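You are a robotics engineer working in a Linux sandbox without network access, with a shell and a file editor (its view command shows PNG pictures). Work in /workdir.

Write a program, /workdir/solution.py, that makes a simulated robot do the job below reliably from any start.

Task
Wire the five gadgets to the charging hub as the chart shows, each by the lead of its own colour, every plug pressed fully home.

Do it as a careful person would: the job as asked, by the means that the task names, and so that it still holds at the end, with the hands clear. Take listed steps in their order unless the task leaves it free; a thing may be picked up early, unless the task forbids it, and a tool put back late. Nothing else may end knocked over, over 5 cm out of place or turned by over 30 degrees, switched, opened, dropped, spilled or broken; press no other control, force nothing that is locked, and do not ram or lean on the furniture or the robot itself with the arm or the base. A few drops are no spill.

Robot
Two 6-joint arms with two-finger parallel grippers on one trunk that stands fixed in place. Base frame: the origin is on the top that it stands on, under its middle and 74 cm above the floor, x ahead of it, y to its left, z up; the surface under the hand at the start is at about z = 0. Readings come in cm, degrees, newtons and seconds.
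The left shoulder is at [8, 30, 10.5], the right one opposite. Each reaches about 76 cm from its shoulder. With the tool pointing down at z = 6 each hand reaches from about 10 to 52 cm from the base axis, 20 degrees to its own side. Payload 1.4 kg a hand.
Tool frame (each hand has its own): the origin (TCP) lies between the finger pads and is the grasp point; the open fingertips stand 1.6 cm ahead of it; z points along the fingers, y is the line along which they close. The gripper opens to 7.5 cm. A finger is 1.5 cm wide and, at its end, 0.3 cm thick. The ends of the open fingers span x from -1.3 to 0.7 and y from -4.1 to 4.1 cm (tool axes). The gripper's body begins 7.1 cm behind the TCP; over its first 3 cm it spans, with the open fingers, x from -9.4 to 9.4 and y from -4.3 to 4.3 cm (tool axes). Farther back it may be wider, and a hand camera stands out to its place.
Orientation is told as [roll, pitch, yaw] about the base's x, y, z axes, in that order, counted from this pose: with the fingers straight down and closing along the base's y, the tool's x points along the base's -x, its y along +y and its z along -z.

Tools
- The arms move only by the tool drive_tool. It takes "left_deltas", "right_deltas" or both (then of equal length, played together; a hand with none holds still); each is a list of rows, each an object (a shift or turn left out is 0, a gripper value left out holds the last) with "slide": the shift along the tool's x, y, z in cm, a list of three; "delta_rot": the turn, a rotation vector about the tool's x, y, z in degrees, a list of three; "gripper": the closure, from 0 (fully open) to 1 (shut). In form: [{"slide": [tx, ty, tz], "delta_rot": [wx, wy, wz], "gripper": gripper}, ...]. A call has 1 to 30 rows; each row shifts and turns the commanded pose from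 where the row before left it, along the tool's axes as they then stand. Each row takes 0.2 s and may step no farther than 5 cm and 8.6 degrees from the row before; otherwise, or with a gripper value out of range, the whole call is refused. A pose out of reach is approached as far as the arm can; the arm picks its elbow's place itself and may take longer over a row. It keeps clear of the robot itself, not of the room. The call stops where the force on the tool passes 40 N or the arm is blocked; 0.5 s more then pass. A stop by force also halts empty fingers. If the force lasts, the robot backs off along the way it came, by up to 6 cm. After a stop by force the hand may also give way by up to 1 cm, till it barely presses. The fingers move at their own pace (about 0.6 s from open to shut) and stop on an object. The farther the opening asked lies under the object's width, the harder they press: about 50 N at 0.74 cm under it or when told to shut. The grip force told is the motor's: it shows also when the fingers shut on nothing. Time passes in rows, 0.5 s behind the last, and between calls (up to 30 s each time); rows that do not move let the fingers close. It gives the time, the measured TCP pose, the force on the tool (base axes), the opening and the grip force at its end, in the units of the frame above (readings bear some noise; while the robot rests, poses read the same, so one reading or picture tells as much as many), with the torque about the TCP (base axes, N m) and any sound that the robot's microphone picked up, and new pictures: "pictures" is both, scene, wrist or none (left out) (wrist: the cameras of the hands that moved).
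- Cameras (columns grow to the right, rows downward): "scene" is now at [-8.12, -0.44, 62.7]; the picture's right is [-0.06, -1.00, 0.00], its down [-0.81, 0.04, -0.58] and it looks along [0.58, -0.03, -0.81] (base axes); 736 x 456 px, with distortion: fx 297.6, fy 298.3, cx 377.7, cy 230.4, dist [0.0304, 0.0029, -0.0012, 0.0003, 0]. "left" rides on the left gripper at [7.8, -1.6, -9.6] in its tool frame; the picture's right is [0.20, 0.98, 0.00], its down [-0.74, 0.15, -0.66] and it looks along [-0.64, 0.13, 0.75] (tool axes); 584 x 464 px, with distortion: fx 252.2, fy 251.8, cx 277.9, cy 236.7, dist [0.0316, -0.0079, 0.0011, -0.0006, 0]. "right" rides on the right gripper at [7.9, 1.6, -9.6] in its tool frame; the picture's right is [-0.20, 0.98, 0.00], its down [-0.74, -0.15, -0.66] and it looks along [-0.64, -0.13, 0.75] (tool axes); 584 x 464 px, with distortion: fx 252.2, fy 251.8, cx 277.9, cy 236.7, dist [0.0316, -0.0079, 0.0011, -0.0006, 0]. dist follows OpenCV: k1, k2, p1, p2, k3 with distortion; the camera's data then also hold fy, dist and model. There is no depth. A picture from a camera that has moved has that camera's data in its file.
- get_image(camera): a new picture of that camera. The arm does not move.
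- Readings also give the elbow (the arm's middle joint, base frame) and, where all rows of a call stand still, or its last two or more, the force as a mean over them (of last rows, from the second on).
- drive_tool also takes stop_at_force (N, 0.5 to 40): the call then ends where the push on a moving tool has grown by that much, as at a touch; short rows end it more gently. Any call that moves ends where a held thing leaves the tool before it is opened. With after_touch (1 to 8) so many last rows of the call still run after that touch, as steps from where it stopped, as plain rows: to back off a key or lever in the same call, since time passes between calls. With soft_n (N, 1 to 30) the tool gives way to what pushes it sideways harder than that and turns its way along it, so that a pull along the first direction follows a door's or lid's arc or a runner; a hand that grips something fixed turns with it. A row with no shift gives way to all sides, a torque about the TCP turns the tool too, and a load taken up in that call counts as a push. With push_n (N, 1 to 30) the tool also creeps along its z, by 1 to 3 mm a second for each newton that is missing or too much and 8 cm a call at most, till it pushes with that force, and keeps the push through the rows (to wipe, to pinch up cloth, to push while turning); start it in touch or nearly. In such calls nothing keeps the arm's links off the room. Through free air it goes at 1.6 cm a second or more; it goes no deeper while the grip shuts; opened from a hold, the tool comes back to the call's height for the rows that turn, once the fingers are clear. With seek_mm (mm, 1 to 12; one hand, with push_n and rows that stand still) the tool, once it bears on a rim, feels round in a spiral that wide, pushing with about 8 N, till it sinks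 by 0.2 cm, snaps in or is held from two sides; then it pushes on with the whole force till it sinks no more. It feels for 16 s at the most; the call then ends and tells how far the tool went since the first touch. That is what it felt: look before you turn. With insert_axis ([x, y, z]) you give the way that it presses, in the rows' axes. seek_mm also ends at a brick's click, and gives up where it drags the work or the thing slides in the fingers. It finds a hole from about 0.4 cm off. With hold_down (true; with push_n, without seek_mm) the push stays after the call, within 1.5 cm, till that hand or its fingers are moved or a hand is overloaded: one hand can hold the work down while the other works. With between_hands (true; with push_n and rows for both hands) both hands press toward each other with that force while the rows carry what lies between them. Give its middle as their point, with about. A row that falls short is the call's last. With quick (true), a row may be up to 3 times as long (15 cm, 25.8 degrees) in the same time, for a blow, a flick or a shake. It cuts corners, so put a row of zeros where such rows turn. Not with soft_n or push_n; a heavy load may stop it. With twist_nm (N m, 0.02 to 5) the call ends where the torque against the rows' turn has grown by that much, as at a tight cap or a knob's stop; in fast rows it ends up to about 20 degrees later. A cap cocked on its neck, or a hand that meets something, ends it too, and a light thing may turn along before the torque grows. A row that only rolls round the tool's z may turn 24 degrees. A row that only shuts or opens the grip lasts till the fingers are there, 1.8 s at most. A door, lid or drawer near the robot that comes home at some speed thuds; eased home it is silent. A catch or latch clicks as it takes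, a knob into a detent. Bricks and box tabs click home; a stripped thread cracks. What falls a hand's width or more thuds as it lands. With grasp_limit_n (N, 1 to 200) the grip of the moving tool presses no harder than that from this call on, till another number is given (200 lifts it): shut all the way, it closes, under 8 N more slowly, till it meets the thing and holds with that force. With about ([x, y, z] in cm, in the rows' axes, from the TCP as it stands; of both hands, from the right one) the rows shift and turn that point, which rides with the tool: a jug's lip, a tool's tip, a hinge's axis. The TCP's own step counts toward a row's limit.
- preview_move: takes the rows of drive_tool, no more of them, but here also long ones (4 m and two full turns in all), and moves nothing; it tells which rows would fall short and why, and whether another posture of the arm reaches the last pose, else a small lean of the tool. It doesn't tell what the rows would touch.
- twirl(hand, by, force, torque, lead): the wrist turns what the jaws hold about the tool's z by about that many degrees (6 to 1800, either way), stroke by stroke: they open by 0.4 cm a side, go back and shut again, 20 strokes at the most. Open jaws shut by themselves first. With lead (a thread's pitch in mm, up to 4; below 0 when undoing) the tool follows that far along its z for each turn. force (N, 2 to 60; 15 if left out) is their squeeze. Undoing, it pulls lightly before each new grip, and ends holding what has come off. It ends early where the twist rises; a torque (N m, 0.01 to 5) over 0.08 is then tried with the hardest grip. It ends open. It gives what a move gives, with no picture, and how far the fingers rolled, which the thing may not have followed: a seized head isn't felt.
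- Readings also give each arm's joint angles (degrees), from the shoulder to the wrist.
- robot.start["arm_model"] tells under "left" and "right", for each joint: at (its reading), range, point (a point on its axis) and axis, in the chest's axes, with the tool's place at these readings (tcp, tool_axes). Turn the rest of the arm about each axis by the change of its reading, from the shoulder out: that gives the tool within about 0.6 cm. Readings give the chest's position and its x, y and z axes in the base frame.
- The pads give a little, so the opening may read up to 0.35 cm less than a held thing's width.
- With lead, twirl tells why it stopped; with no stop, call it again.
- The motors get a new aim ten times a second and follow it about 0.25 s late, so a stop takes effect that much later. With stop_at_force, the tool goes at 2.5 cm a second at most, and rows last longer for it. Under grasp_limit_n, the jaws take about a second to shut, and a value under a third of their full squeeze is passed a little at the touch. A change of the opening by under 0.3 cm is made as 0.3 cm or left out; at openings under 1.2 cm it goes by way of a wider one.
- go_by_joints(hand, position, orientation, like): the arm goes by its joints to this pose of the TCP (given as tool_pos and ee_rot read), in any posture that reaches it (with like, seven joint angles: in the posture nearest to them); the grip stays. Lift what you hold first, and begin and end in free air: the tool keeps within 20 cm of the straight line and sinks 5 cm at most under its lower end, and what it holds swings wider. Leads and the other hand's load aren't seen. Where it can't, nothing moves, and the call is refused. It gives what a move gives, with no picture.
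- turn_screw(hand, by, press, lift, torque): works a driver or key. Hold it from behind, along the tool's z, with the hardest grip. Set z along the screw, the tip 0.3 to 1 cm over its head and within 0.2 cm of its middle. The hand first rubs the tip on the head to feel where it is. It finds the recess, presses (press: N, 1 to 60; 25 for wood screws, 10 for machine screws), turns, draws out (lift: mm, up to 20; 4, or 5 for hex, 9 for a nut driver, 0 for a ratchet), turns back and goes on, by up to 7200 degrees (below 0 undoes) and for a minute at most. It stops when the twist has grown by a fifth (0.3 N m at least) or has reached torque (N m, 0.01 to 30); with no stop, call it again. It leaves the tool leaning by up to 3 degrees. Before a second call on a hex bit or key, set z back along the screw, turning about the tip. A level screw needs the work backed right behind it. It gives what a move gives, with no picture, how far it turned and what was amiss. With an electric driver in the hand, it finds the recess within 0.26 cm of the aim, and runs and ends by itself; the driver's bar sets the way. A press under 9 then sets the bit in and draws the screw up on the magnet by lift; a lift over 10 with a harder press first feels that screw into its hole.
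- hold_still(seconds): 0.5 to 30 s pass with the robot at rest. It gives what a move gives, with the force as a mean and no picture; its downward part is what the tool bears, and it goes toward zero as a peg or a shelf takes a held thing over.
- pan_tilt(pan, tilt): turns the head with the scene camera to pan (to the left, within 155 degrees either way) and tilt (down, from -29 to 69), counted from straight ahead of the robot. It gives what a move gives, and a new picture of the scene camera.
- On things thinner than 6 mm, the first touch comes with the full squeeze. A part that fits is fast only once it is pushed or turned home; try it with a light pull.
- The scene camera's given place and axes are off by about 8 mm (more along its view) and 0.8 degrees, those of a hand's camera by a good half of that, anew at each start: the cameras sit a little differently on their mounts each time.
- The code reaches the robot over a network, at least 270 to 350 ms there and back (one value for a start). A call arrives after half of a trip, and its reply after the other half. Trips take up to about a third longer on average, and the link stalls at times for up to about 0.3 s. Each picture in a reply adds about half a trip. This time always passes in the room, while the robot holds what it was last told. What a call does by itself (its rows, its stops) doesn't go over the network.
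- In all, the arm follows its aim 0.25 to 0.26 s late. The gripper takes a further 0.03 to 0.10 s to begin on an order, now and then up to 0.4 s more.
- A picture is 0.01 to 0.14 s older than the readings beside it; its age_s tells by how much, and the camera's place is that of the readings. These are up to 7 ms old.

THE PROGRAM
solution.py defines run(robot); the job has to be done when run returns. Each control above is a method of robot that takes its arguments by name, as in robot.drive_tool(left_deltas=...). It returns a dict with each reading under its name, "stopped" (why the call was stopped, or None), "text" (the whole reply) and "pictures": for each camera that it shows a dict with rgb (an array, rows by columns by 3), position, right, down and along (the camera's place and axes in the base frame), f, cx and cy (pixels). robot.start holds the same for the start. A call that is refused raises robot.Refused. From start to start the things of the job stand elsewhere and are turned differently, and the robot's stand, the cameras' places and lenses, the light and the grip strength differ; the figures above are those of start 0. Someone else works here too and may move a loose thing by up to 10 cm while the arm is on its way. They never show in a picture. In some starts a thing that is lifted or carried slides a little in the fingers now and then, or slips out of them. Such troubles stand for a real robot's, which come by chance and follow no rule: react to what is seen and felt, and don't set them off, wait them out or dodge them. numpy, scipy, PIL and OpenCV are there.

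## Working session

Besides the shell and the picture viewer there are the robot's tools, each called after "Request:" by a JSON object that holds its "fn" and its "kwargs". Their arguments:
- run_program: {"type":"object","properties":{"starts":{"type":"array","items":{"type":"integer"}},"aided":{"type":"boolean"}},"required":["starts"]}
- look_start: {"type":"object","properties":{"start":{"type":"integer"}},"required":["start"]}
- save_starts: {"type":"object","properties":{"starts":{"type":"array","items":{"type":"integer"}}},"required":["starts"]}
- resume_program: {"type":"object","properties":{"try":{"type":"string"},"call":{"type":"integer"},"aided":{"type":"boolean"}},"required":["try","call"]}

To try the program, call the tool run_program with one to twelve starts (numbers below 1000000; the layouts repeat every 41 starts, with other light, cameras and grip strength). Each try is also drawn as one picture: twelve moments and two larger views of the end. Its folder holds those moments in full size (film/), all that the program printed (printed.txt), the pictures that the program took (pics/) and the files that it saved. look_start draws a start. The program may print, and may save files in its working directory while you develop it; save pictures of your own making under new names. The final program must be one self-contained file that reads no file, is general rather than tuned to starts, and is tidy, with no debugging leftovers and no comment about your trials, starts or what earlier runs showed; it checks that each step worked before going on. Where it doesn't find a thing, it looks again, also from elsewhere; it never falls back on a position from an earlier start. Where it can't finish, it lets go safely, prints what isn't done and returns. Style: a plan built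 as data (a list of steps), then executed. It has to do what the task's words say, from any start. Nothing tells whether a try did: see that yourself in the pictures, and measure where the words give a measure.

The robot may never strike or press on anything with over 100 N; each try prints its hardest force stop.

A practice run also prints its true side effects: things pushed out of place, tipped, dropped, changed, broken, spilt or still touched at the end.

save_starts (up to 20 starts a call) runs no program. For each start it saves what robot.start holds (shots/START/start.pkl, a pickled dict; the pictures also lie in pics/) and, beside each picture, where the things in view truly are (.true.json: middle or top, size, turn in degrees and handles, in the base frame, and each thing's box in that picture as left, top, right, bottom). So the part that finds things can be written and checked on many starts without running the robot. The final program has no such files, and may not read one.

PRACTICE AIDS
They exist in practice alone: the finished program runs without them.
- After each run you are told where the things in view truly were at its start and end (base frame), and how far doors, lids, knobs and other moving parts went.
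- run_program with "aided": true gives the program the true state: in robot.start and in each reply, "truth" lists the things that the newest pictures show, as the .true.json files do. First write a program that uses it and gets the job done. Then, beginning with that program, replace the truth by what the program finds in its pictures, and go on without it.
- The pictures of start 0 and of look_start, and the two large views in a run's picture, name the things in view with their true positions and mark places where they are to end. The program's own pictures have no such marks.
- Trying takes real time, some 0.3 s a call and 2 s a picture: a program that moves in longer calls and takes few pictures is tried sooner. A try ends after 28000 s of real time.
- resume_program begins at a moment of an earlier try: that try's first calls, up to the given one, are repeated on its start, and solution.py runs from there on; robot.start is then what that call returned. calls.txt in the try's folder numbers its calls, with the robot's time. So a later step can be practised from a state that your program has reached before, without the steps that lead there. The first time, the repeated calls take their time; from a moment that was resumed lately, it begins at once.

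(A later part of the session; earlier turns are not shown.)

View /workdir/v/a.png

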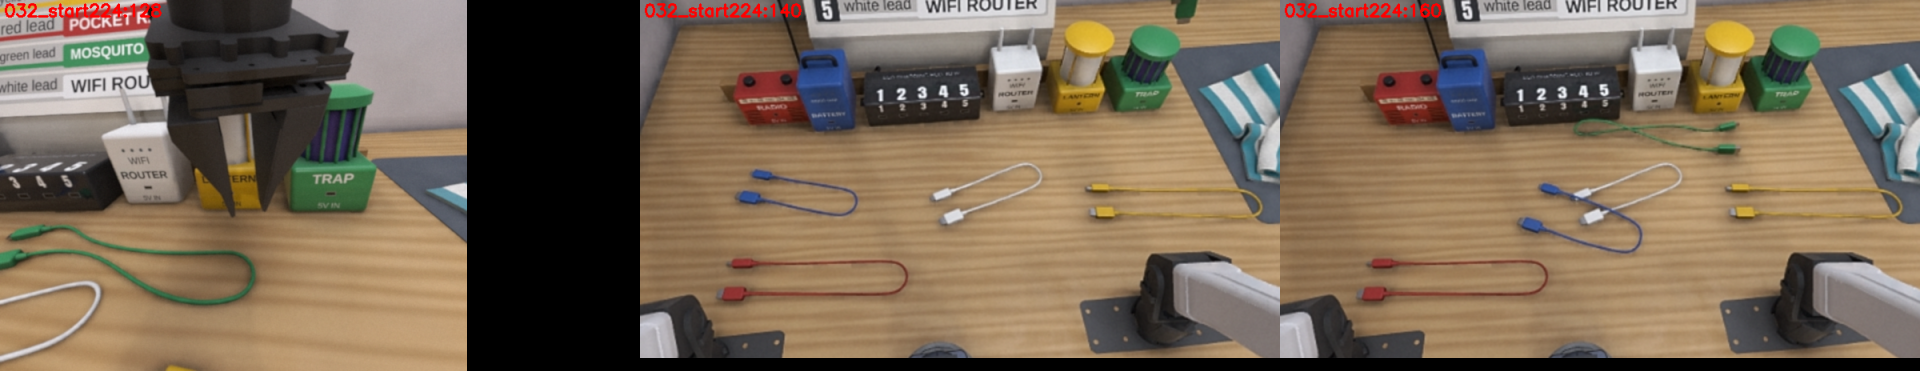

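```bash
cd /workdir && ls parts && wc -l parts/*.py && cat parts/p8a_leads.py
```

```text
p0_head.py
p1_kin.py
p2_view.py
p3_things.py
p4_faces.py
p5_motion.py
p6_station.py
p7_gadgets.py
p8a_leads.py
p8b_plugs.py
p9_run.py
    23 parts/p0_head.py
   177 parts/p1_kin.py
   185 parts/p2_view.py
   390 parts/p3_things.py
   122 parts/p4_faces.py
   290 parts/p5_motion.py
   160 parts/p6_station.py
   252 parts/p7_gadgets.py
   639 parts/p8a_leads.py
   273 parts/p8b_plugs.py
    76 parts/p9_run.py
  2587 total


# ---------------------------------------------------------------- seeing the leads

ENDS = ("hub", "gadget")
CROWDED = 0.35


def other_end(end):
    return ENDS[end == ENDS[0]]


def plug_shape(colour, end):
    return PLUGS["wide" if end == "hub" else GADGETS[colour].socket]


def plugs_in(station):
    return [station.socket(*plug)[2] + block(-4.0, 0, 2.0, -0.7, 0.7) for plug in station.plugged]


def fixed_solids(station, colour=None):
    """The hub, the gadgets and the plugs that are in.  Feet before which a plug of this colour shows are left out."""
    things = [("white", HUB, station.hub), *((name, GADGETS[name], pose) for name, pose in station.gadgets.items())]
    return [np.maximum(body_hull(body, pose), [-np.inf, -np.inf, 1.6 if colour and name in unlike(colour) else 0])
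            for name, body, pose in things] + plugs_in(station)


def free_plugs(station, colour, scene):
    """The poses of a lead's loose plugs in a head view, by their ends."""
    view, hidden, shares = scene
    ends = [end for end in ENDS if (colour, end) not in station.plugged]
    if not ends:
        return {}
    found = find_plugs(view, shares, colour, plug_shape(colour, ends[-1]), hidden | covered(view, fixed_solids(station, colour), 1),
                       (0, rail_x(station.hub)), (station.hub[1] - 52, station.wall), 0.2, 8)
    note("  plugs", colour, [(s.pose.round(1).tolist(), round(float(s.quality), 2), round(float(s.breadth), 2)) for s in found])  #DEV
    anchors = [station.socket(colour, end)[2] for end in ENDS if end not in ends]
    found = [sighting for sighting in found if sighting.quality > 0.35 and sighting.middle[1] < station.wall - 1
             and all(distance(sighting.middle, anchor) < GADGETS[colour].cord + 8 for anchor in anchors)][:len(ends)]
    if station.second_look and station.second_look[0] == colour:
        _, seemed, closer = station.second_look
        found = [replace(s, pose=closer) if distance(s.middle, seemed) < 1.3 else s for s in found]
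    found.sort(key=lambda sighting: -sighting.breadth)
    if len(found) < len(ends):
        ends = ends[::-1] if found and found[0].breadth < 1.5 else ends
    if colour in station.identified:
        known_end, place = station.identified[colour]
        if any(distance(sighting.pose, place) < 1.5 and end != known_end for sighting, end in zip(found, ends)):
            ends = ends[::-1]
    return {end: sighting.pose for end, sighting in zip(ends, found)}


def unlike(colour):
    """The colours that cannot be taken for this one: the rim of a blue thing on wood looks white."""
    return set(TINTS) - ({"blue", "white"} if colour in ("blue", "white") else {colour})


def clutter(station, colour, poses, wider=1.0):
    """How much of other things, or of the robot, shows round a plug of this colour at each of these poses."""
    view, hidden, shares = station.scene
    things = np.max([hidden.astype(np.float32), *(shares[name + " cord"] for name in TINTS if name != colour)], 0)
    beside = np.array([(x - BY_HANDLE, y, 0.3) for x in np.arange(-2.2 * wider, 2.3 * wider, 0.55)
                       for y in np.arange(-1.8 * wider, 1.9 * wider, 0.45)])
    return ramp(view.sample(np.array([placed(beside, pose) for pose in poses]), things, outside=1).max(-1), 0.3, 0.7)


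def crowding(station, colour, pose, back, breadth):
    """How much lies where the fingers would come down to take a plug or a cord this far behind a pose."""
    view, _, shares = station.scene
    things = covered(view, fixed_solids(station), 1)
    tips = covered(view, [placed(block(0, 1, 0.8, 0.3, 0.7), place) for name in GADGETS if name != colour
                          for place in station.loose[name].values()])

    def most(colours, ys):
        grid = plane_grid(placed(np.array([-back, 0, 0.3]), pose), along(pose[2]), along(pose[2] + 90),
                          np.linspace(-1.0, 0.8, 7), np.r_[ys, -ys])
        return np.sort(view.sample(grid, np.max([tips, *(shares[name] for name in colours)], 0) * ~things), None)[-2]

    return max(0.6 * most([name + " cord" for name in unlike(colour)], np.linspace(0, breadth / 2 + 0.7, 6)),
               most(TINTS, breadth / 2 + np.array([0.65, 0.85])))


def cord_map(station, colour):
    """How plainly each pixel of the head view shows this cord; where something may hide it, it counts a little."""
    view, hidden, shares = station.scene
    crossed = np.max([shares[name + " cord"] for name in unlike(colour)], 0)
    cord = np.maximum(shares[colour + " cord"], 0.3 * crossed)
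    cord[hidden | covered(view, fixed_solids(station, colour), 1)] = 0.3
    cord[covered(view, [placed(block(-2.7, 1, 2.0, 0, 1), pose) for pose in station.loose[colour].values()])] = 0
    return cord


def trace_cord(view, cord, length, starts, finish=None):
    """The likeliest course of a cord from one of these poses, toward its other end if that is known.

    Gives a pose for every cm of its length, and whether the cord shows there.
    """
    turns = np.arange(-36, 37, 9)
    courses, scores = np.array([[[*start, 1.0]] for start in starts]), np.zeros(len(starts))
    for left in range(length)[::-1]:
        last = courses[:, -1, None]
        angles = np.radians(last[..., 2] + turns / 2)
        places = last[..., :2] + np.stack([np.cos(angles), np.sin(angles)], -1)
        shown = view.sample(np.dstack([places, np.full(angles.shape, 0.2)]), cord)
        retraced = (abs(places[:, :, None] - courses[:, None, :-4, :2]).max(-1) < 0.6).any(-1)
        steps = np.dstack([places, last[..., 2] + turns, shown]).reshape(-1, 4)
        totals = (scores[:, None] + ramp(shown, 0.1, 0.7) * (1 - 0.8 * retraced) - 0.3 * (turns / 36) ** 2).ravel()
        ranks = totals if finish is None else totals - np.maximum(np.hypot(*(steps[:, :2] - finish[:2]).T) - left - 2, 0)
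        order = np.argsort(-ranks)
        firsts = np.unique(np.round(steps[order, :3] / [0.4, 0.4, 15]), axis=0, return_index=True)[1]
        keep = order[np.sort(firsts)[:250]]
        courses, scores = np.concatenate([courses[keep // len(turns)], steps[keep, None]], 1), totals[keep]
    return courses[0, :, :3], courses[0, :, 3] > 0.35


def cord_end(station, colour, end):
    """The pose at which the cord seems to leave a plug, lying or plugged in, or None if the plug does not show."""
    if (colour, end) in station.plugged:
        _, pose, socket = station.socket(colour, end)
        view = station.scene[0]
        return np.r_[view.on_level(view.project(socket - 3.6 * along(pose[2])), 0.2)[0, :2], pose[2] + 180]
    pose = station.loose[colour].get(end)
    return None if pose is None else pose - 3.2 * along(pose[2]) + [0, 0, 180]


def trace_lead(station, colour, end="gadget"):
    """The course of a lead from this end to the other, and where it shows.  Without a plug, any stretch of it will do."""
    view, cord, length = station.scene[0], cord_map(station, colour), GADGETS[colour].cord
    start, finish = (cord_end(station, colour, name) for name in (end, other_end(end)))
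    if start is not None:
        return trace_cord(view, cord, length, [start], finish)
    if finish is None:
        grid = plane_grid(0.2 * UP, along(0), along(90), np.arange(4, station.hub[0] - 5, 0.25),
                          np.arange(station.hub[1] - 42, station.wall - 2, 0.25))
        above = view.sample(grid, cord)
        thin = cv2.blur(above, (5, 5)) - cv2.blur(above, (21, 21))
        seed = grid.reshape(-1, 3)[thin.argmax(), :2]
        course, shown = trace_cord(view, cord, length, [(*seed, heading) for heading in range(0, 360, 15)])
        finish = course[np.cumsum(shown - 0.5).argmax()] + [0, 0, 180]
    course, shown = trace_cord(view, cord, length, [finish])
    return course[::-1] + [0, 0, 180], shown[::-1]


def is_draped(station, colour):
    """Whether a good part of a lead lies on or behind the hub or the gadgets."""
    view, course = station.scene[0], trace_lead(station, colour)[0]
    behind = view.sample(course[None] * [1, 1, 0], covered(view, fixed_solids(station)).astype(np.float32))
    return behind.sum() > 9


def is_arched(station, colour):
    """Whether a lead arches over the router.  Only on that white top can a cord be made out."""
    view = station.scene[0]
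    top = view.rgb[covered(view, [placed(top_of(GADGETS["white"].solids[0]) * [0.85, 0.85, 1], station.gadgets["white"])])]
    if colour == "white" or not len(top):
        return False
    tinged = tint_share(top / (np.median(top, 0) + 1), np.divide(TINTS[colour], TINTS["white"])) > 0.2
    if tinged.any(): note("arched", colour, tinged.sum())  #DEV
    return tinged.sum() > 8 and is_draped(station, colour)


def is_crossed(station, colour):
    """Whether another lead lies over or under this one."""
    def line(name):
        plugs = [pose - back * along(pose[2]) for pose in station.loose[name].values() for back in (0, 1, 2)]
        return np.vstack([trace_lead(station, name)[0], *plugs])[:, :2]

    others = np.vstack([line(name) for name in GADGETS if name != colour])
    return np.linalg.norm(line(colour)[:, None] - others, axis=2).min() < 0.75


def survey_plugs(station):
    station.survey()
    station.loose = {colour: free_plugs(station, colour, station.scene) for colour in GADGETS}


# ---------------------------------------------------------------- taking plugs and cords

PLUG_TILT = 42
HOVER = 6.5
CARRY = 3.5
STAND_OFF = 6.5
LOOK_RISE = 5.5  # from this far above its socket, the face shows below the fingers
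BY_HANDLE = 1.35  # how far behind the front of its handle a plug is taken
CORD_OPENING = 2.0
CORD_SQUEEZE = 12  # the full squeeze would sink a cord into the pads, where it is not felt and may cling
CORD_TILTS = (0, 20, PLUG_TILT)  # upright fingers have most of their pads on a cord


def plug_hold(heading=0, tilt=PLUG_TILT, lean=0, back=BY_HANDLE):
    """The tool's pose in a lying plug's frame, with the fingertips on the table on either side of it."""
    axes = rx(lean) @ aim(heading, tilt)
    return -back * along(0) - 0.75 * along(heading) + 0.012 * abs(lean) * UP - axes @ FINGER_HEEL, axes


def facing(socket, heading, held, gap, across=0.0, rise=0.0):
    """The tool's pose that holds the front of a plug's handle this far before a socket."""
    axes = rz(heading) @ held[1].T
    return socket + rz(heading) @ [-gap, across, rise] - axes @ held[0], axes


def held_as_planned(shape, tilt=PLUG_TILT):
    place, axes = plug_hold(0, tilt)
    return (shape.height / 2 * UP - place) @ axes, axes.T


def viewpoint(arm, socket, heading, held):
    """A pose before a socket with the plug's nose down, so that the hand's camera sees it against the table."""
    far = ramp(distance(socket, arm_base(arm.hand)), 54, 59)
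    position, axes = facing(socket, heading, (held[0], held[1] @ ry(-18)), STAND_OFF, 0, 0.5)
    return position + 4 * far * along(bearing(arm_base(arm.hand) - socket)), axes


def can_take(arm, pose, hold, room, slack=0):
    return arm.reaches([tool_at(pose + [0, 0, twist], hold, rise) for twist in {-slack, slack} for rise in (0, HOVER)],
                       room, 0.2, 3.0)


def arms_for_socket(station, colour, end):
    _, pose, socket = station.socket(colour, end)
    held = held_as_planned(plug_shape(colour, end))
    poses = [facing(socket, pose[2], held, gap, 0, rise) for gap, rise in ((0.5, 0), (STAND_OFF, 0), (STAND_OFF, LOOK_RISE))]
    return [arm for arm in sorted(station.arms, key=lambda arm: distance(arm_base(arm.hand), socket))
            if arm.reaches(poses + [viewpoint(arm, socket, pose[2], held)], station.room(), -0.3, 2.0)]


def look_closely(station, arm, colour, shape, pose):
    """Checks with the hand's camera that a plug still lies there, and gives its pose more exactly."""
    view, hidden = arm.look()
    middle = placed(np.array([-BY_HANDLE, 0, 0]), pose)
    shares = colour_shares(view, middle, 14)
    found = find_plugs(view, shares, colour, shape, hidden | covered(view, fixed_solids(station, colour)),
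                       (middle[0] - 4.5, middle[0] + 4.5), (middle[1] - 4.5, middle[1] + 4.5), 0.1, 3)
    note("close look", pose, [(np.round(s.pose - pose, 2).tolist(), round(float(s.quality), 2), round(float(s.breadth), 2)) for s in found])  #DEV
    twins = [place for place in station.loose[colour].values() if distance(place, pose) > 0.5]
    found = [sighting.toward(pose[2]) for sighting in found if all(distance(sighting.pose, place) > 1.5 for place in twins)
             and sighting.quality > (0.3 if distance(sighting.middle, middle) < 1.5 else 0.7)]
    for sighting in found:
        if distance(sighting.middle, middle) < 1.5 and abs(wrap(sighting.pose[2] - pose[2])) < 25:
            # The hand's slanting view is sure across its line of sight; along it, the head's steep one is better.
            sight_line = along(bearing(middle - view.position))
            return sighting.pose - 0.75 * np.clip((sighting.pose - pose) @ sight_line, -0.8, 0.8) * sight_line
    if found and not station.second_look:
        station.second_look = colour, middle, min(found, key=lambda sighting: distance(sighting.middle, middle)).pose
        raise Trouble(f"the {colour} plug lies otherwise than it seemed")
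    handle = covered(view, [placed(plug_solids(shape)[0], pose)]) & ~hidden
    note("  colour there", handle.sum(), shares[colour][handle].mean() if handle.any() else None)  #DEV
    if handle.sum() > 50 and shares[colour][handle].mean() < 0.2:
        raise Trouble(f"the {colour} plug is no longer where it was")
    return pose


def was_missed(station, colour, pose):
    return any(name == colour and distance(place, pose) < 0.8 for name, place in station.misses)


def pinch(arm, pose, hold, width, squeeze=FULL_SQUEEZE):
    """Feels for the table with the fingertips on either side of something so wide and closes them."""
    arm.settle(*tool_at(pose, hold, 1.6), within=0.12, step=2.0)
    if arm.pose[0][2] > tool_at(pose, hold, 2.4)[0][2]:
        raise Trouble("something holds the hand up")
    for depth in (0.35, 0.7, 1.05):
        arm.move(*tool_at(pose, hold, -depth), push=(0 * UP, FINGER_HEEL), step=0.7)
        if arm.pose[0][2] > tool_at(pose, hold, 0.27 - depth)[0][2]:
            break
    if abs(hold[1][2, 1]) > 0.05:  # a leaning hand stands on one finger and has to sink as it closes
        arm.move(*tool_at(pose, hold, -depth - 0.25), push=(0 * UP, FINGER_HEEL), opening=width + 0.4, still=3)
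    arm.station.second_look = None
    note("down", arm.pose[0] - tool_at(pose, hold)[0], arm.force)  #DEV
    arm.shut(squeeze)
< truncated lines 295-408 >
...* cosine - x * sine) * (1 if end == "hub" else -1)


def would_kink(station, colour, end, pose):
    """Whether the first plug of a lead would be pushed back along its own cord or drawn across the other strand."""
    forward, outward = way_to_socket(station, colour, end, pose)
    return outward < (7 if -forward > 0.45 * GADGETS[colour].cord else -5)


def in_the_lane(station, colour, end, poses):
    """How far the second plug lies in the way of the first one's cord, which would come to lie over it."""
    x, y = abs(station.socket(colour, end)[2] - poses).T[:2]
    return np.maximum(7 - y, 0) * ramp(x, 18, 12)


def lies_well(station, colour, end):
    """Whether a loose lead can be plugged in as it lies, with this end first."""
    plugs = station.loose[colour]
    if len(plugs) < len(ENDS) or any(crowding(station, colour, pose, BY_HANDLE, 2.0) > CROWDED for pose in plugs.values()):
        return False
    second = plugs[other_end(end)]
    return station.on_top == colour or (any(grips(station, second, BY_HANDLE)) and in_the_lane(station, colour, end, second) < 3
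                                        and not would_kink(station, colour, end, plugs[end]) and not is_crossed(station, colour))


def hanging_path(arm, hold, stops):
    """The joint path of a hand that holds a cord, through stops (x, y, heading, height).  Up high it may lean outward."""
    path = []
    for a, b in zip(stops, stops[1:]):
        for stop in np.linspace(a, b, int(np.linalg.norm((b - a) / [2, 2, 6, 2])) + 2)[1:]:
            position, axes = tool_at(stop, hold, stop[3])
            spot = stop[[0, 1, 3]]
            leans = (turn(-lean * along(bearing(spot - arm_base(arm.hand)) + 90)) for lean in np.arange(0, min(6 + 3 * spot[2], 60), 3))
            joints = (arm.model.joints(spot + lean @ (position - spot), lean @ axes) for lean in leans)
            path.append(next((q for q in joints if q is not None), None))
            if path[-1] is None or len(path) > 1 and abs(path[-1] - path[-2]).max() > 30:
                return None
    return path


def lay_out_goals(station, colour, end, plugs, frame, spot):
    """Poses for a hairpin's frame with both plugs on bare table and the first one near its socket, the best first."""
    socket = station.socket(colour, end)[2]
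    goals = np.array(list(itertools.product(np.arange(station.hub[0] - 11, 16, -2.5), socket[1] + np.arange(-15, 31, 2.5),
                                            np.arange(-30, 121, 15))))
    first, second, bend = (riding(pose, frame, goals) for pose in (plugs[end], plugs[other_end(end)], spot))
    forward, outward = way_to_socket(station, colour, end, first)
    cost = (0.12 * np.hypot(forward, outward) + 0.15 * np.maximum(-forward, 0) + 0.5 * np.maximum(3 - 0.3 * forward - outward, 0)
            + 0.02 * abs(wrap(first[:, 2])) + 0.1 * np.maximum(station.hub[0] - 16 - goals[:, 0], 0)
            + 0.05 * np.hypot(*way_to_socket(station, colour, other_end(end), second))
            + 0.3 * np.maximum(station.hub[1] - 48 - bend[:, 1], 0) + 0.3 * np.maximum(13 - bend[:, 0], 0)
            + 4 * clutter(station, colour, bend) + 0.6 * in_the_lane(station, colour, end, second))
    for poses in (first, second):
        cost += 6 * clutter(station, colour, poses) + 3 * clutter(station, colour, poses, 1.6)
    middles = np.c_[(goals[:, :2] + bend[:, :2]) / 2, np.zeros((len(goals), 2))]
    roomy = (Room.gaps(middles, [TRUNK, *ARM_BASES]).min(1) > 4) & (np.maximum(first, second)[:, 1] < station.wall - 6)
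    order = [k for k in np.argsort(cost) if roomy[k]]
    return zip(cost[order], goals[order], first[order], second[order], bend[order])


def plan_lay_out(station, colour, end):
    """The arm, the hold, the spot on the bend, the path and the bend's last pose for laying a lead out.  Or None."""
    spots, plugs, frame = hairpin(station, colour)
    room, height = station.room(floor=-5), LAYING[0][1] * (GADGETS[colour].cord / 2 + 2)
    takers = {name: arms_for_socket(station, colour, name) for name in ENDS}

    def takeable(name, pose):
        return any(can_take(arm, pose, plug_hold(), room, 12) for arm in takers[name])

    best, lowest = None, 28
    for tilt, (rank, spot) in itertools.product(CORD_TILTS, enumerate(spots)):
        handicap = 0.12 * tilt + 0.7 * rank
        lifts = [(arm, hold, hanging_path(arm, hold, [np.r_[spot, 0], np.r_[spot, height]]))
                 for arm, hold in (grips(station, spot, 0, tilts=(tilt,)) if handicap + 3 < lowest else ())]
        lifts = [(arm, hold, path) for arm, hold, path in lifts if arm.is_clear(path, room, 0.2, CORD_OPENING)]
        for cost, goal, first, second, bend in lay_out_goals(station, colour, end, plugs, frame, spot) if lifts else ():
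            if handicap + cost > lowest:
                break
            usable = [lift for lift in lifts if can_take(lift[0], bend, lift[1], room)]
            if not usable or not takeable(end, first):
                continue
            cost += handicap + 4 * (not takeable(other_end(end), second))
            bend[2] = spot[2] + wrap(bend[2] - spot[2])
            stroke = (distance(goal, bend) + 2.5) * along(goal[2])
            stops = [np.r_[spot, height], *(np.r_[bend + (1 - back) * stroke, rise * height / LAYING[0][1]] for back, rise in LAYING)]
            for arm, hold, lift in usable if cost < lowest else ():
                path = hanging_path(arm, hold, stops)
                if arm.is_clear(path, room, 0.2, CORD_OPENING):
                    best, lowest = (arm, hold, spot, lift + path, bend), cost
                    station.predicted = {end: first, other_end(end): second}, cost  #DEV
                    break
    return best


def lay_out(station, colour, end):
    """Lifts a lead by its bend and lays it on top of the others, with this end handy to its socket.  Gives False if no arm can."""
    plan = plan_lay_out(station, colour, end)
    if plan:
        arm, hold, spot, path, bend = plan
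        note("LAY", colour, end, spot, arm.hand, round(float(tilt_of(hold[1]))), *station.predicted)  #DEV
        take_cord(station, arm, colour, spot, hold)
        arm.follow(path, step=1.5)
        set_down(arm, bend, hold, CORD_OPENING)
        station.on_top = colour
    return bool(plan)


# ---------------------------------------------------------------- shifting one plug

TRAIL = 12.0  # a cord this far behind its plug hardly follows when the plug is shifted


def relay_goals(station, colour, end, pose, headings, stretch):
    """Poses at which a plug may be laid down, the best first: on the way to its socket, or with the cord drawn out.

    Each comes with the angle through which the trailing cord would like to turn the plug.
    """
    socket, other = station.socket(colour, end)[2], other_end(end)
    goals = np.array(list(itertools.product(np.arange(station.hub[0] - 12, 11, -3), pose[1] + np.arange(-36, 37, 3), headings)))
    goals = goals[goals[:, 1] > station.hub[1] - 44]
    drawn = goals - pose + TRAIL * along(pose[2])
    strains = wrap(bearing(drawn.T) - goals[:, 2])
    cost = (0.6 * np.hypot(*(goals - pose).T[:2]) + 0.4 * np.hypot(*(goals - socket).T[:2]) + 0.05 * abs(goals[:, 2])
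            + 0.001 * strains ** 2 + 0.5 * np.maximum(TRAIL - np.hypot(*drawn.T[:2]), 0) + 30 * clutter(station, colour, goals))
    if (colour, other) in station.plugged:
        away = goals - station.socket(colour, other)[2]
        spare = 0.9 * GADGETS[colour].cord - np.hypot(*away.T[:2])
        cost += 3 * np.maximum(-spare, 0) + 4 * np.maximum(spare + 7 - 0.9 * GADGETS[colour].cord, 0)
        cost += stretch * (2 * abs(spare) + 0.2 * abs(wrap(goals[:, 2] - bearing(away.T))))
    elif other in station.loose[colour]:
        cost += 4 * np.maximum(6 - np.hypot(*(goals - station.loose[colour][other]).T[:2]), 0)
    order = np.argsort(cost)[:1500]
    return zip(goals[order], strains[order])


def plan_relay(station, colour, end, pose, holds, stretch=False, part_way=False):
    """A way to lay a plug where an arm that reaches its socket can take it from behind, or just part of the way round.  Or None."""
    room, takers = station.room(floor=-5), arms_for_socket(station, colour, end)
    headings = pose[2] - np.sign(pose[2]) * np.array([55, 70, 85]) if part_way else np.arange(-105, 106, 15)
    for goal, strain in relay_goals(station, colour, end, pose, headings, stretch) if holds else ():
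        behind = goal - 5 * along(goal[2])
        if part_way or any(can_take(arm, goal + [0, 0, 0.55 * strain], plug_hold(), room, 8 + 0.25 * abs(strain)) for arm in takers):
            for arm, hold in holds:
                if can_take(arm, goal, hold, room) and can_take(arm, behind, hold, room):
                    if arm.level_route(tool_at(pose, hold, CARRY), tool_at(behind, hold, 2), room, 2.0, (0,)):
                        return arm, hold, behind, goal
    return None


def lay_down(station, colour, end, arm, hold, behind, goal):
    """Carries a gripped plug to its goal, coming from behind so that the lead lies straight."""
    carry_plug(station, arm, tool_at(behind, hold, 2))
    arm.move(*tool_at(goal, hold, 1.2), step=1.5)
    set_down(arm, goal, hold, plug_shape(colour, end).width + 1.8)


def relay(station, colour, end, pose, leans, part_way=False):
    """Lays a plug down anew, clear of other things and pointing toward the sockets.  Gives False if no arm can."""
    holds = list(itertools.islice(grips(station, pose, BY_HANDLE, leans), 8))
    plan = plan_relay(station, colour, end, pose, holds, part_way=part_way)
    if plan:
        note("RELAY", colour, end, pose, plan[3], plan[0].hand, plan[1][0], plan[1][1][:, 2])  #DEV
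        take_plug(station, plan[0], colour, end, pose, plan[1])
        lay_down(station, colour, end, *plan)
    return bool(plan)


def pulls(station, colour, end, pose, spot):
    """Shifts of a spot on the cord that would bring the plug at this pose into the open, the best first."""
    shifts = np.array([length * along(heading) for length in (6, 10, 14) for heading in range(0, 360, 20)])
    if (colour, other_end(end)) in station.plugged:
        anchor = station.socket(colour, other_end(end))[2]
        slack = max(0.95 * GADGETS[colour].cord - distance(spot, pose), distance(spot, anchor))
        shifts = shifts[np.hypot(*(spot + shifts - anchor).T[:2]) < slack]
    places = pose + shifts
    cost = (np.maximum(abs(places[:, 0] - station.hub[0] + 18) - 4, 0) + 0.25 * abs(places[:, 1] - station.socket(colour, end)[2][1])
            + 1.5 * np.maximum(shifts @ along(spot[2]) + 3, 0) + 10 * clutter(station, colour, places))
    return shifts[np.argsort(cost)][:8]


def draw_cord(station, colour, end, pose, spots):
    """Draws the part of a lead at this pose into the open by one of these spots on its cord.  Gives False if no arm can."""
    room = station.room(floor=-5)
    for spot in (spot for spot in spots if is_free(station, colour, spot)):
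        holds = list(grips(station, spot, 0, tilts=CORD_TILTS))
        for shift, (arm, hold) in itertools.product(pulls(station, colour, end, pose, spot) if holds else (), holds):
            path = arm.straight(tool_at(spot + shift, hold, 1.2), tool_at(spot, hold, 1.2))
            if arm.is_clear(path, room, 0.2, 1.0) and can_take(arm, spot + shift, hold, room):
                note("TUG", colour, end, pose, spot, shift, arm.hand, hold[1][:, 2])  #DEV
                take_cord(station, arm, colour, spot, hold)
                arm.follow(path, step=1.0)
                set_down(arm, spot + shift, hold, CORD_OPENING)
                return True
    return False


def tug(station, colour, end):
    """Draws a plug that cannot be seen or gripped into the open by its cord.  Gives False if no arm can."""
    course, shown = trace_lead(station, colour, end)
    course += [0, 0, 180]
    pose = station.loose[colour].get(end, course[0] + 3.2 * along(course[0, 2]))
    if (colour, other_end(end)) in station.plugged:  # a pull on that strand would drag what it is plugged into
        anchored = trace_lead(station, colour, other_end(end))[0][:len(course) // 3]
        shown &= np.linalg.norm(course[:, None, :2] - anchored[:, :2], axis=2).min(1) > 1.5
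    return draw_cord(station, colour, end, pose, course[2:-5][shown[2:-5]][:20])


def clear_way(station, boxes):
    """Draws a loose lead out of these boxes on the table.  Gives False if there is none that can be."""
    for colour in GADGETS:
        for end, pose in station.loose[colour].items():
            course, shown = trace_lead(station, colour, end)
            lead = np.vstack([pose, pose - 2 * along(pose[2]), course[shown] + [0, 0, 180]])
            gaps = Room.gaps(np.c_[lead[:, :2], np.zeros((len(lead), 2))], boxes).min(1)
            worst = np.argmax(gaps < 0.4)
            if gaps[worst] < 0.4 and draw_cord(station, colour, end, lead[worst], lead[max(worst, 4):][:20]):
                return True
    return False


def draw_off(station, colour):
    """Lifts a plug round the thing that its lead is caught on and lays the lead along the table.  Gives False if no arm can."""
    room = station.room(floor=-5)
    for end, pose in station.loose[colour].items():
        course = trace_lead(station, colour, end)[0]
        snag, far_end = course[course[:, 0].argmax()], course[-1]
        halfway, wide = (pose + far_end + 2 * snag) / 4, 8 * along(bearing(course[0] - far_end))
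        side = np.sign(far_end[1] - snag[1])
        holds = list(grips(station, pose, BY_HANDLE))
        for top, ahead, back, heading, (arm, hold) in itertools.product((42, 32), (14, 8, 20), (20, 24), (pose[2], 85 * side), holds):
            goal = np.array([station.hub[0] - back, far_end[1] + side * ahead, 85 * side])
            stops = [np.r_[pose, 0], np.r_[pose, 12]] + [
                np.r_[min(x, rail_x(station.hub)), y, heading, share * top]
                for (x, y, _), share in ((halfway + wide, 0.6), (snag, 0.72), (halfway - wide, 1))]
            if can_take(arm, goal, hold, room):
                path = hanging_path(arm, hold, [*stops, np.r_[goal - 16 * along(goal[2]), top], np.r_[goal, CARRY]])
                if arm.is_clear(path, room, 0.2, 2.0):
                    note("DRAW OFF", colour, end, pose, snag, far_end, goal, arm.hand, top, hold[1][:, 2])  #DEV
                    take_plug(station, arm, colour, end, pose, hold)
                    arm.follow(path, step=1.0)
                    set_down(arm, goal, hold, plug_shape(colour, end).width + 1.5)
                    return True
    return False


def is_begun(station, colour):
    return any((colour, end) in station.plugged for end in ENDS)


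def free_leads(station):
    """Draws off the leads that are caught round the hub or a gadget."""
    for colour in GADGETS:
        for _ in range(3):
            if is_begun(station, colour) or not is_draped(station, colour) or is_arched(station, colour) or not draw_off(station, colour):
                break
            survey_plugs(station)
```

```bash
cd /workdir && cat parts/p8b_plugs.py parts/p9_run.py
```

```text
# ---------------------------------------------------------------- plugging in

FIRM_TILT = 55  # a flatter hand presses harder for the same load on the wrist
FEEL = 2.5
WRIST_LAG = 27.0  # the robot takes an arm for blocked when a joint lags much more than this
SEARCH = ((0, 0), (0, 0), (0, -0.3), (0, 0.3), (0.3, 0), (-0.3, 0), (0, -0.6), (0, 0.6), (0, 0))


class Fitting:
    """A plug in the hand before its socket."""

    def __init__(self, station, arm, colour, end):
        self.station, self.arm, self.colour = station, arm, colour
        self.shape = plug_shape(colour, end)
        self.body, self.pose, self.socket = station.socket(colour, end)
        self.heading = self.pose[2]
        self.held = held_as_planned(self.shape, tilt_of(arm.pose[1]))
        self.bias = np.zeros(2)  # by how much the tip comes to rest beside its aim
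        self.snaps_before = station.snaps

    @property
    def plug(self):
        position, axes = self.arm.pose
        return position + axes @ self.held[0], axes @ self.held[1]

    @property
    def tip(self):
        """Where the metal tip is from the socket's mouth: inward, to the left and up."""
        place, axes = self.plug
        return (place + self.shape.tip * axes[:, 0] - self.socket) @ rz(self.heading)

    @property
    def snapped(self):
        return self.station.snaps > self.snaps_before

    @property
    def gives_way(self):
        """Whether the tip has gone deeper than the socket is, so that the gadget must be sliding."""
        return self.tip[0] > self.shape.tip + 1.2

    @property
    def lookout(self):
        return self.tool(self.shape.tip - STAND_OFF, (0, LOOK_RISE))

    def tool(self, depth, offset=(0, 0)):
        return facing(self.socket, self.heading, self.held, self.shape.tip - depth, *offset)

    def command(self, depth, offset, force):
        """The joint command that puts the tip there and pushes straight inward with this force."""
        q = self.arm.model.joints(*self.tool(depth, offset - self.bias))
        if q is None:
            raise Trouble(f"the {self.arm.hand} arm cannot reach the socket")
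        return q + self.arm.middle_lead + self.arm.model.lead_for_force(q, force * along(self.heading), self.held[0])

    def check_grip(self):
        if abs(self.arm.opening + 0.1 - self.shape.width) > 0.25:
            raise Trouble(f"the {self.colour} plug has slipped")

    def allow_for_droop(self, droop):
        """Takes it that the tip hangs so much lower than the handle's rear, as far as a flatter hand can make up for it."""
        place, axes = self.held
        pitch = np.clip(np.degrees(droop / (self.shape.length + self.shape.tip)), 0, max(FIRM_TILT - tilt_of(axes.T), 0))
        self.held = place + self.shape.length * axes @ (ry(pitch)[:, 0] - along(0)), axes @ ry(pitch)

    def see_plug(self):
        """Finds the handle's rear between the fingers.  If it is high, the cord had lifted it while the nose lay on the table."""
        self.check_grip()
        view, _ = self.arm.look()
        shift, fit = find_held(view, colour_shares(view, self.socket - [10, 0, 0], 12), self.colour, self.shape, self.plug)
        if fit > 0.35:
            self.held = self.held[0] + self.held[1][:, 1:] @ shift, self.held[1]
            self.allow_for_droop(shift[1] - 0.3)

    def see_socket(self, within):
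        """Corrects the socket's place by the lettering round it; False if that is not seen so near its supposed place."""
        view, hidden = self.arm.look()
        place, axes = self.plug
        plugs = [place + block(-3.6, 0, self.shape.width, -0.6, 0.6) @ axes.T, *plugs_in(self.station)]
        shift, fit = find_face(view, hidden | covered(view, plugs, 1), self.body, self.pose)
        note("face", shift, round(float(fit), 2), self.tip)  #DEV
        if fit < 0.45 or np.hypot(*shift[1:]) > within:
            return False
        self.pose, self.socket = self.pose + shift * [1, 1, 0], self.socket + shift * [1, 1, 0]
        self.socket[2] = SOCKET_HEIGHT + shift[2]
        return True

    def touch(self):
        """Sets the tip on the face just above the socket, which tells how deep the plug sits in the fingers."""
        self.arm.move(*self.tool(-1.5), step=1.5, look=True)
        self.see_socket(0.5)
        self.arm.move(*self.tool(-0.4, (0, 0.45)), step=0.8)
        self.arm.drive([self.command(0, np.array([0, 0.45]), FEEL)], step=0.5)
        for _ in range(3):
            if self.arm.exerted(along(self.heading), self.held[0]) > 0.6 * FEEL:
                break
            self.arm.drive([self.command(self.tip[0] + 0.2, np.array([0, 0.45]), FEEL)], step=0.5)
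        self.arm.drive([self.command(self.tip[0], np.array([0, 0.55]), FEEL)], step=0.5, look=True)
        self.see_socket(0.4)
        note("touch", self.tip, self.arm.force)  #DEV
        if abs(self.tip[0]) > 1.3:
            raise Trouble(f"the {self.colour} plug does not meet the {self.body.name} where it should")
        self.held = self.held[0] - self.tip[0] * self.held[1][:, 0], self.held[1]

    def find_mouth(self):
        """Rubs the tip over the face in shrinking circles till it sinks in or no longer follows the circles' centre."""
        last_aim, last_tip = np.zeros(2), np.full(2, np.inf)
        for centre in np.array(SEARCH, float):
            circles = [centre + radius * along(60 * k)[:2] for k, radius in enumerate(np.linspace(0.9, 0.25, 24))]
            self.arm.drive([self.command(0, offset, FEEL) for offset in (*circles, centre)], step=0)
            note("spiral", centre, self.bias, self.tip, self.arm.force)  #DEV
            caught = distance(centre - self.bias, last_aim) > 0.25 and distance(self.tip[1:], last_tip) < 0.08
            if self.tip[0] > 0.1 or caught:
                return
            last_aim, last_tip = centre - self.bias, self.tip[1:]
            self.bias += 0.8 * (self.tip[1:] - centre)

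    def straighten(self):
        """A tip that has found the mouth only with the handle held high droops: the hand turns about it till the plug is level."""
        if self.tip[2] > 0.35:
            self.allow_for_droop(self.tip[2] - 0.2)
            self.arm.drive([self.command(self.tip[0], self.tip[1:], FEEL)], step=0.6)
            note("straightened", tilt_of(self.held[1].T), self.tip)  #DEV

    def press(self):
        """Presses harder and harder, with a wiggle against jamming, till the plug snaps home."""
        per_newton = abs(self.arm.model.lead_for_force(self.arm.q, along(self.heading), self.held[0])).max()
        hardest = min((WRIST_LAG - 1) / per_newton, 28)
        centre, last = 0.5 * self.tip[1:], FEEL
        for force in (11, 17, hardest, hardest):
            depth = self.tip[0] + 0.02 * (force - last) + 0.1
            self.arm.drive([self.command(depth, centre + 0.5 * along(60 * k)[:2], min(last + 1.5 * k, force))
                            for k in range(12)] + [self.command(depth, centre, force)], step=0)
            note("press", round(force, 1), self.tip, self.arm.force, self.snapped)  #DEV
            last = force
            if self.snapped or self.gives_way:
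                break
        self.arm.drive([self.command(self.tip[0] - 0.025 * last, centre, FEEL)], step=2.0)
        note("eased", self.tip, self.arm.force)  #DEV

    def regrip(self):
        """Takes a plug that sticks in its socket anew, with a flatter hand and more of the fingers on it."""
        depth, offset = self.tip[0], self.tip[1:]
        self.arm.drive([self.command(depth, offset + self.bias, 0)], opening=self.shape.width + 0.8, still=2)
        axes = aim(0, FIRM_TILT)
        self.held = (np.array([1.75, 0, 0.9]) + axes @ FINGER_HEEL) @ axes, axes.T
        self.arm.settle(*self.tool(depth, offset), within=0.12, step=1.0)
        self.arm.shut()
        self.check_grip()

    def withdraw(self):
        self.arm.drive([self.command(0, self.tip[1:], -12 if self.tip[0] > 0.2 else 0), self.command(-2, np.zeros(2), 0)], step=1.5)
        self.arm.move(*self.tool(-STAND_OFF), step=1.5)

    def release(self):
        self.arm.drive([self.command(self.tip[0], self.tip[1:] + self.bias, 0)], opening=self.shape.width + 1.2, still=3)
        position, axes = self.arm.pose
        lifted = position + 3 * UP - 0.5 * along(self.heading), axes
        self.arm.follow(self.arm.straight(lifted) + self.arm.straight((position + 7 * UP - 4 * along(self.heading), axes), lifted),
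                        step=1.5)


def insert(station, arm, colour, end):
    fitting = Fitting(station, arm, colour, end)
    carry_plug(station, arm, fitting.lookout)
    if not fitting.see_socket(1.4):
        raise Trouble(f"the {fitting.body.name} is no longer where it was")
    arm.move(*viewpoint(arm, fitting.socket, fitting.heading, fitting.held), step=2.0, look=True)
    fitting.see_plug()
    with contextlib.suppress(Trouble):
        fitting.touch()
        fitting.find_mouth()
        fitting.straighten()
        fitting.press()
        if not (fitting.snapped or fitting.gives_way) and fitting.tip[0] > 0.2:
            fitting.regrip()
            fitting.press()
    if not fitting.snapped:
        fitting.withdraw()
        raise Trouble(f"the {colour} plug does not go into the {fitting.body.name}")
    station.plugged.append((colour, end))
    fitting.release()


def press_again(station, colour, end):
    """Takes a plug in its socket once more and presses it.  Gives False if it is not there."""
    station.survey()
    for arm in arms_for_socket(station, colour, end)[:1]:
        fitting = Fitting(station, arm, colour, end)
        arm.travel(arm.model.joints(*fitting.lookout), station.room(), opening=fitting.shape.width + 1.2, look=True)
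        fitting.see_socket(1.4)
        for rise in (2.5, 0):
            arm.settle(*fitting.tool(fitting.shape.tip - 0.4, (0, rise)), within=0.12, step=1.5)
        arm.shut()
        note("AGAIN", colour, end, arm.opening)  #DEV
        there = arm.opening > 0.8
        if there:
            with contextlib.suppress(Trouble):
                fitting.press()
        fitting.release()
        return there
    return True


def make_handy(station, colour, end, pose):
    """Shifts a plug toward where it can be taken from behind, by the gentlest means at hand.  Gives False if there is none."""
    if pose is None or was_missed(station, colour, pose):
        return tug(station, colour, end)
    return (relay(station, colour, end, pose, (0, 9, -9))
            or abs(pose[2]) > 100 and relay(station, colour, end, pose, (0, 9, -9), part_way=True)
            or tug(station, colour, end) or relay(station, colour, end, pose, (17, -17)))


def make_ready(station, colour, end):
    """Looks round and, if this socket is out of place or out of reach, stands its gadget or all of them against the rail."""
    survey_plugs(station)
    for colours in ([colour], GADGETS):
        moved = end == "gadget" and not stands_at(station, colour, slots(station)[colour], 1.5)
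        if moved or not arms_for_socket(station, colour, end):
            with contextlib.suppress(Trouble):
                stand_gadgets(station, colours)
            station.let_go()
            survey_plugs(station)


def connect(station, colour, end):
    """Plugs one end of a lead into its socket; if need be, the plug is first laid where it can be taken from behind."""
    lay_outs = 0 if is_begun(station, colour) or is_arched(station, colour) else 2
    for _ in range(6):
        make_ready(station, colour, end)
        pose, arms = station.loose[colour].get(end), arms_for_socket(station, colour, end)
        if not arms:
            raise Trouble(f"no arm gets at the {end}'s socket for the {colour} lead")
        arms = [arm for arm in arms if pose is not None and can_take(arm, pose, plug_hold(), station.room(floor=-5), 4)]
        handy = arms and not was_missed(station, colour, pose)
        if pose is not None and lay_outs: note("STATE", colour, pose, bool(handy), round(float(crowding(station, colour, pose, BY_HANDLE, 2.0)), 2), would_kink(station, colour, end, pose), is_crossed(station, colour), station.loose[colour].get(other_end(end)))  #DEV
        if lay_outs and not (handy and lies_well(station, colour, end)) and lay_out(station, colour, end):
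            lay_outs -= 1
            continue
        if not handy and make_handy(station, colour, end, pose):
            continue
        if not arms:
            raise Trouble(f"no hand can get at the {colour} plug for the {end}")
        note("TAKE", colour, end, pose, arms[0].hand)  #DEV
        if take_plug(station, arms[0], colour, end, pose, plug_hold()):
            return insert(station, arms[0], colour, end)
        station.on_top = None
        plan = plan_relay(station, colour, end, pose, [(arms[0], plug_hold())], stretch=True)
        if lay_outs or not plan:
            station.misses.append((colour, pose))
            station.let_go()
        else:
            note("STRETCH", plan[3])  #DEV
            lay_down(station, colour, end, *plan)
    raise Trouble(f"the {colour} plug does not lie as it should")


def connect_arched(station):
    """Plugs in the leads that arch over a gadget as they lie.  Once it is down, the arch would roll the plug onto its edge."""
    for colour in GADGETS:
        if not is_begun(station, colour) and is_arched(station, colour):
            stand_gadgets(station, [colour])
            connect(station, colour, "gadget")


def check_plugs(station):
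    """Every plug that goes home snaps and every one that comes loose pops: as many as were plugged in must be home."""
    for plug in station.plugged[::-1]:
        if station.snaps - station.pops < len(station.plugged) and not press_again(station, *plug):
            station.plugged.remove(plug)
    if station.snaps - station.pops < len(station.plugged):
        raise Trouble("a plug was heard to come loose and has not snapped back")


# ---------------------------------------------------------------- the plan

@dataclass(frozen=True)
class Step:
    title: str
    action: object
    arguments: tuple = ()


PREPARATION = [Step("fold the arms out of the way", Station.fold_arms),
               Step("find the hub", Station.find_hub),
               Step("read the chart", Station.read_chart),
               Step("calibrate the arms", Station.calibrate),
               Step("find the gadgets and the leads", survey_plugs)]
TIDYING = [Step("draw the leads off the gadgets", free_leads),
           Step("plug in the leads that arch over a gadget", connect_arched),
           Step("stand the gadgets against the rail", stand_gadgets)]
CLOSING = [Step("check that every plug is home", check_plugs),
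           Step("take the hands clear", survey_plugs)]
ROUNDS = 3
TRIES = 4


def wiring_plan(station):
    """The plugging steps that are still to do: first for a lead that is begun, then for those nearest to the sockets.

    The gadget's plug lies on the sockets' side of its hairpin.  Taking it first opens the hairpin; the other would flip it over.
    """
    def rank(colour):
        return not is_begun(station, colour), -max((pose[0] for pose in station.loose[colour].values()), default=0)

    return [Step(f"plug the {colour} lead into {target}", connect, (colour, end)) for colour in sorted(GADGETS, key=rank)
            for end, target in (("gadget", f"the {GADGETS[colour].name}"), ("hub", f"port {station.ports[colour]}"))
            if (colour, end) not in station.plugged]


def works(station, step):
    """Runs a step.  After trouble the hands let go and it is tried again."""
    for _ in range(TRIES):
        try:
            note("STEP", step.title)  #DEV
            step.action(station, *step.arguments)
            return True
        except Trouble as trouble:
            print(f"Could not {step.title}: {trouble}.")
            note("TROUBLE", trouble)  #DEV
            station.let_go()
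    return False


def wire(station):
    """Runs the wiring plan, which is put in order anew after every step, and again for what is left.  Gives what stays undone."""
    for _ in range(ROUNDS):
        put_off = []
        for step in TIDYING:
            works(station, step)
        while plan := [step for step in wiring_plan(station) if step not in put_off]:
            if works(station, plan[0]):
                put_off = [step for step in put_off if step.arguments[0] != plan[0].arguments[0]]
            else:
                put_off.append(plan[0])
        undone = [step for step in CLOSING if not works(station, step)] + wiring_plan(station)
        if not undone:
            break
    return undone


def run(robot):
    station = Station(robot)
    if all(works(station, step) for step in PREPARATION):
        undone = [step.title for step in wire(station)]
    else:
        undone = ["wire the gadgets"]
    print("Not done: " + "; ".join(undone) if undone else "All five gadgets are wired to the hub.")
```

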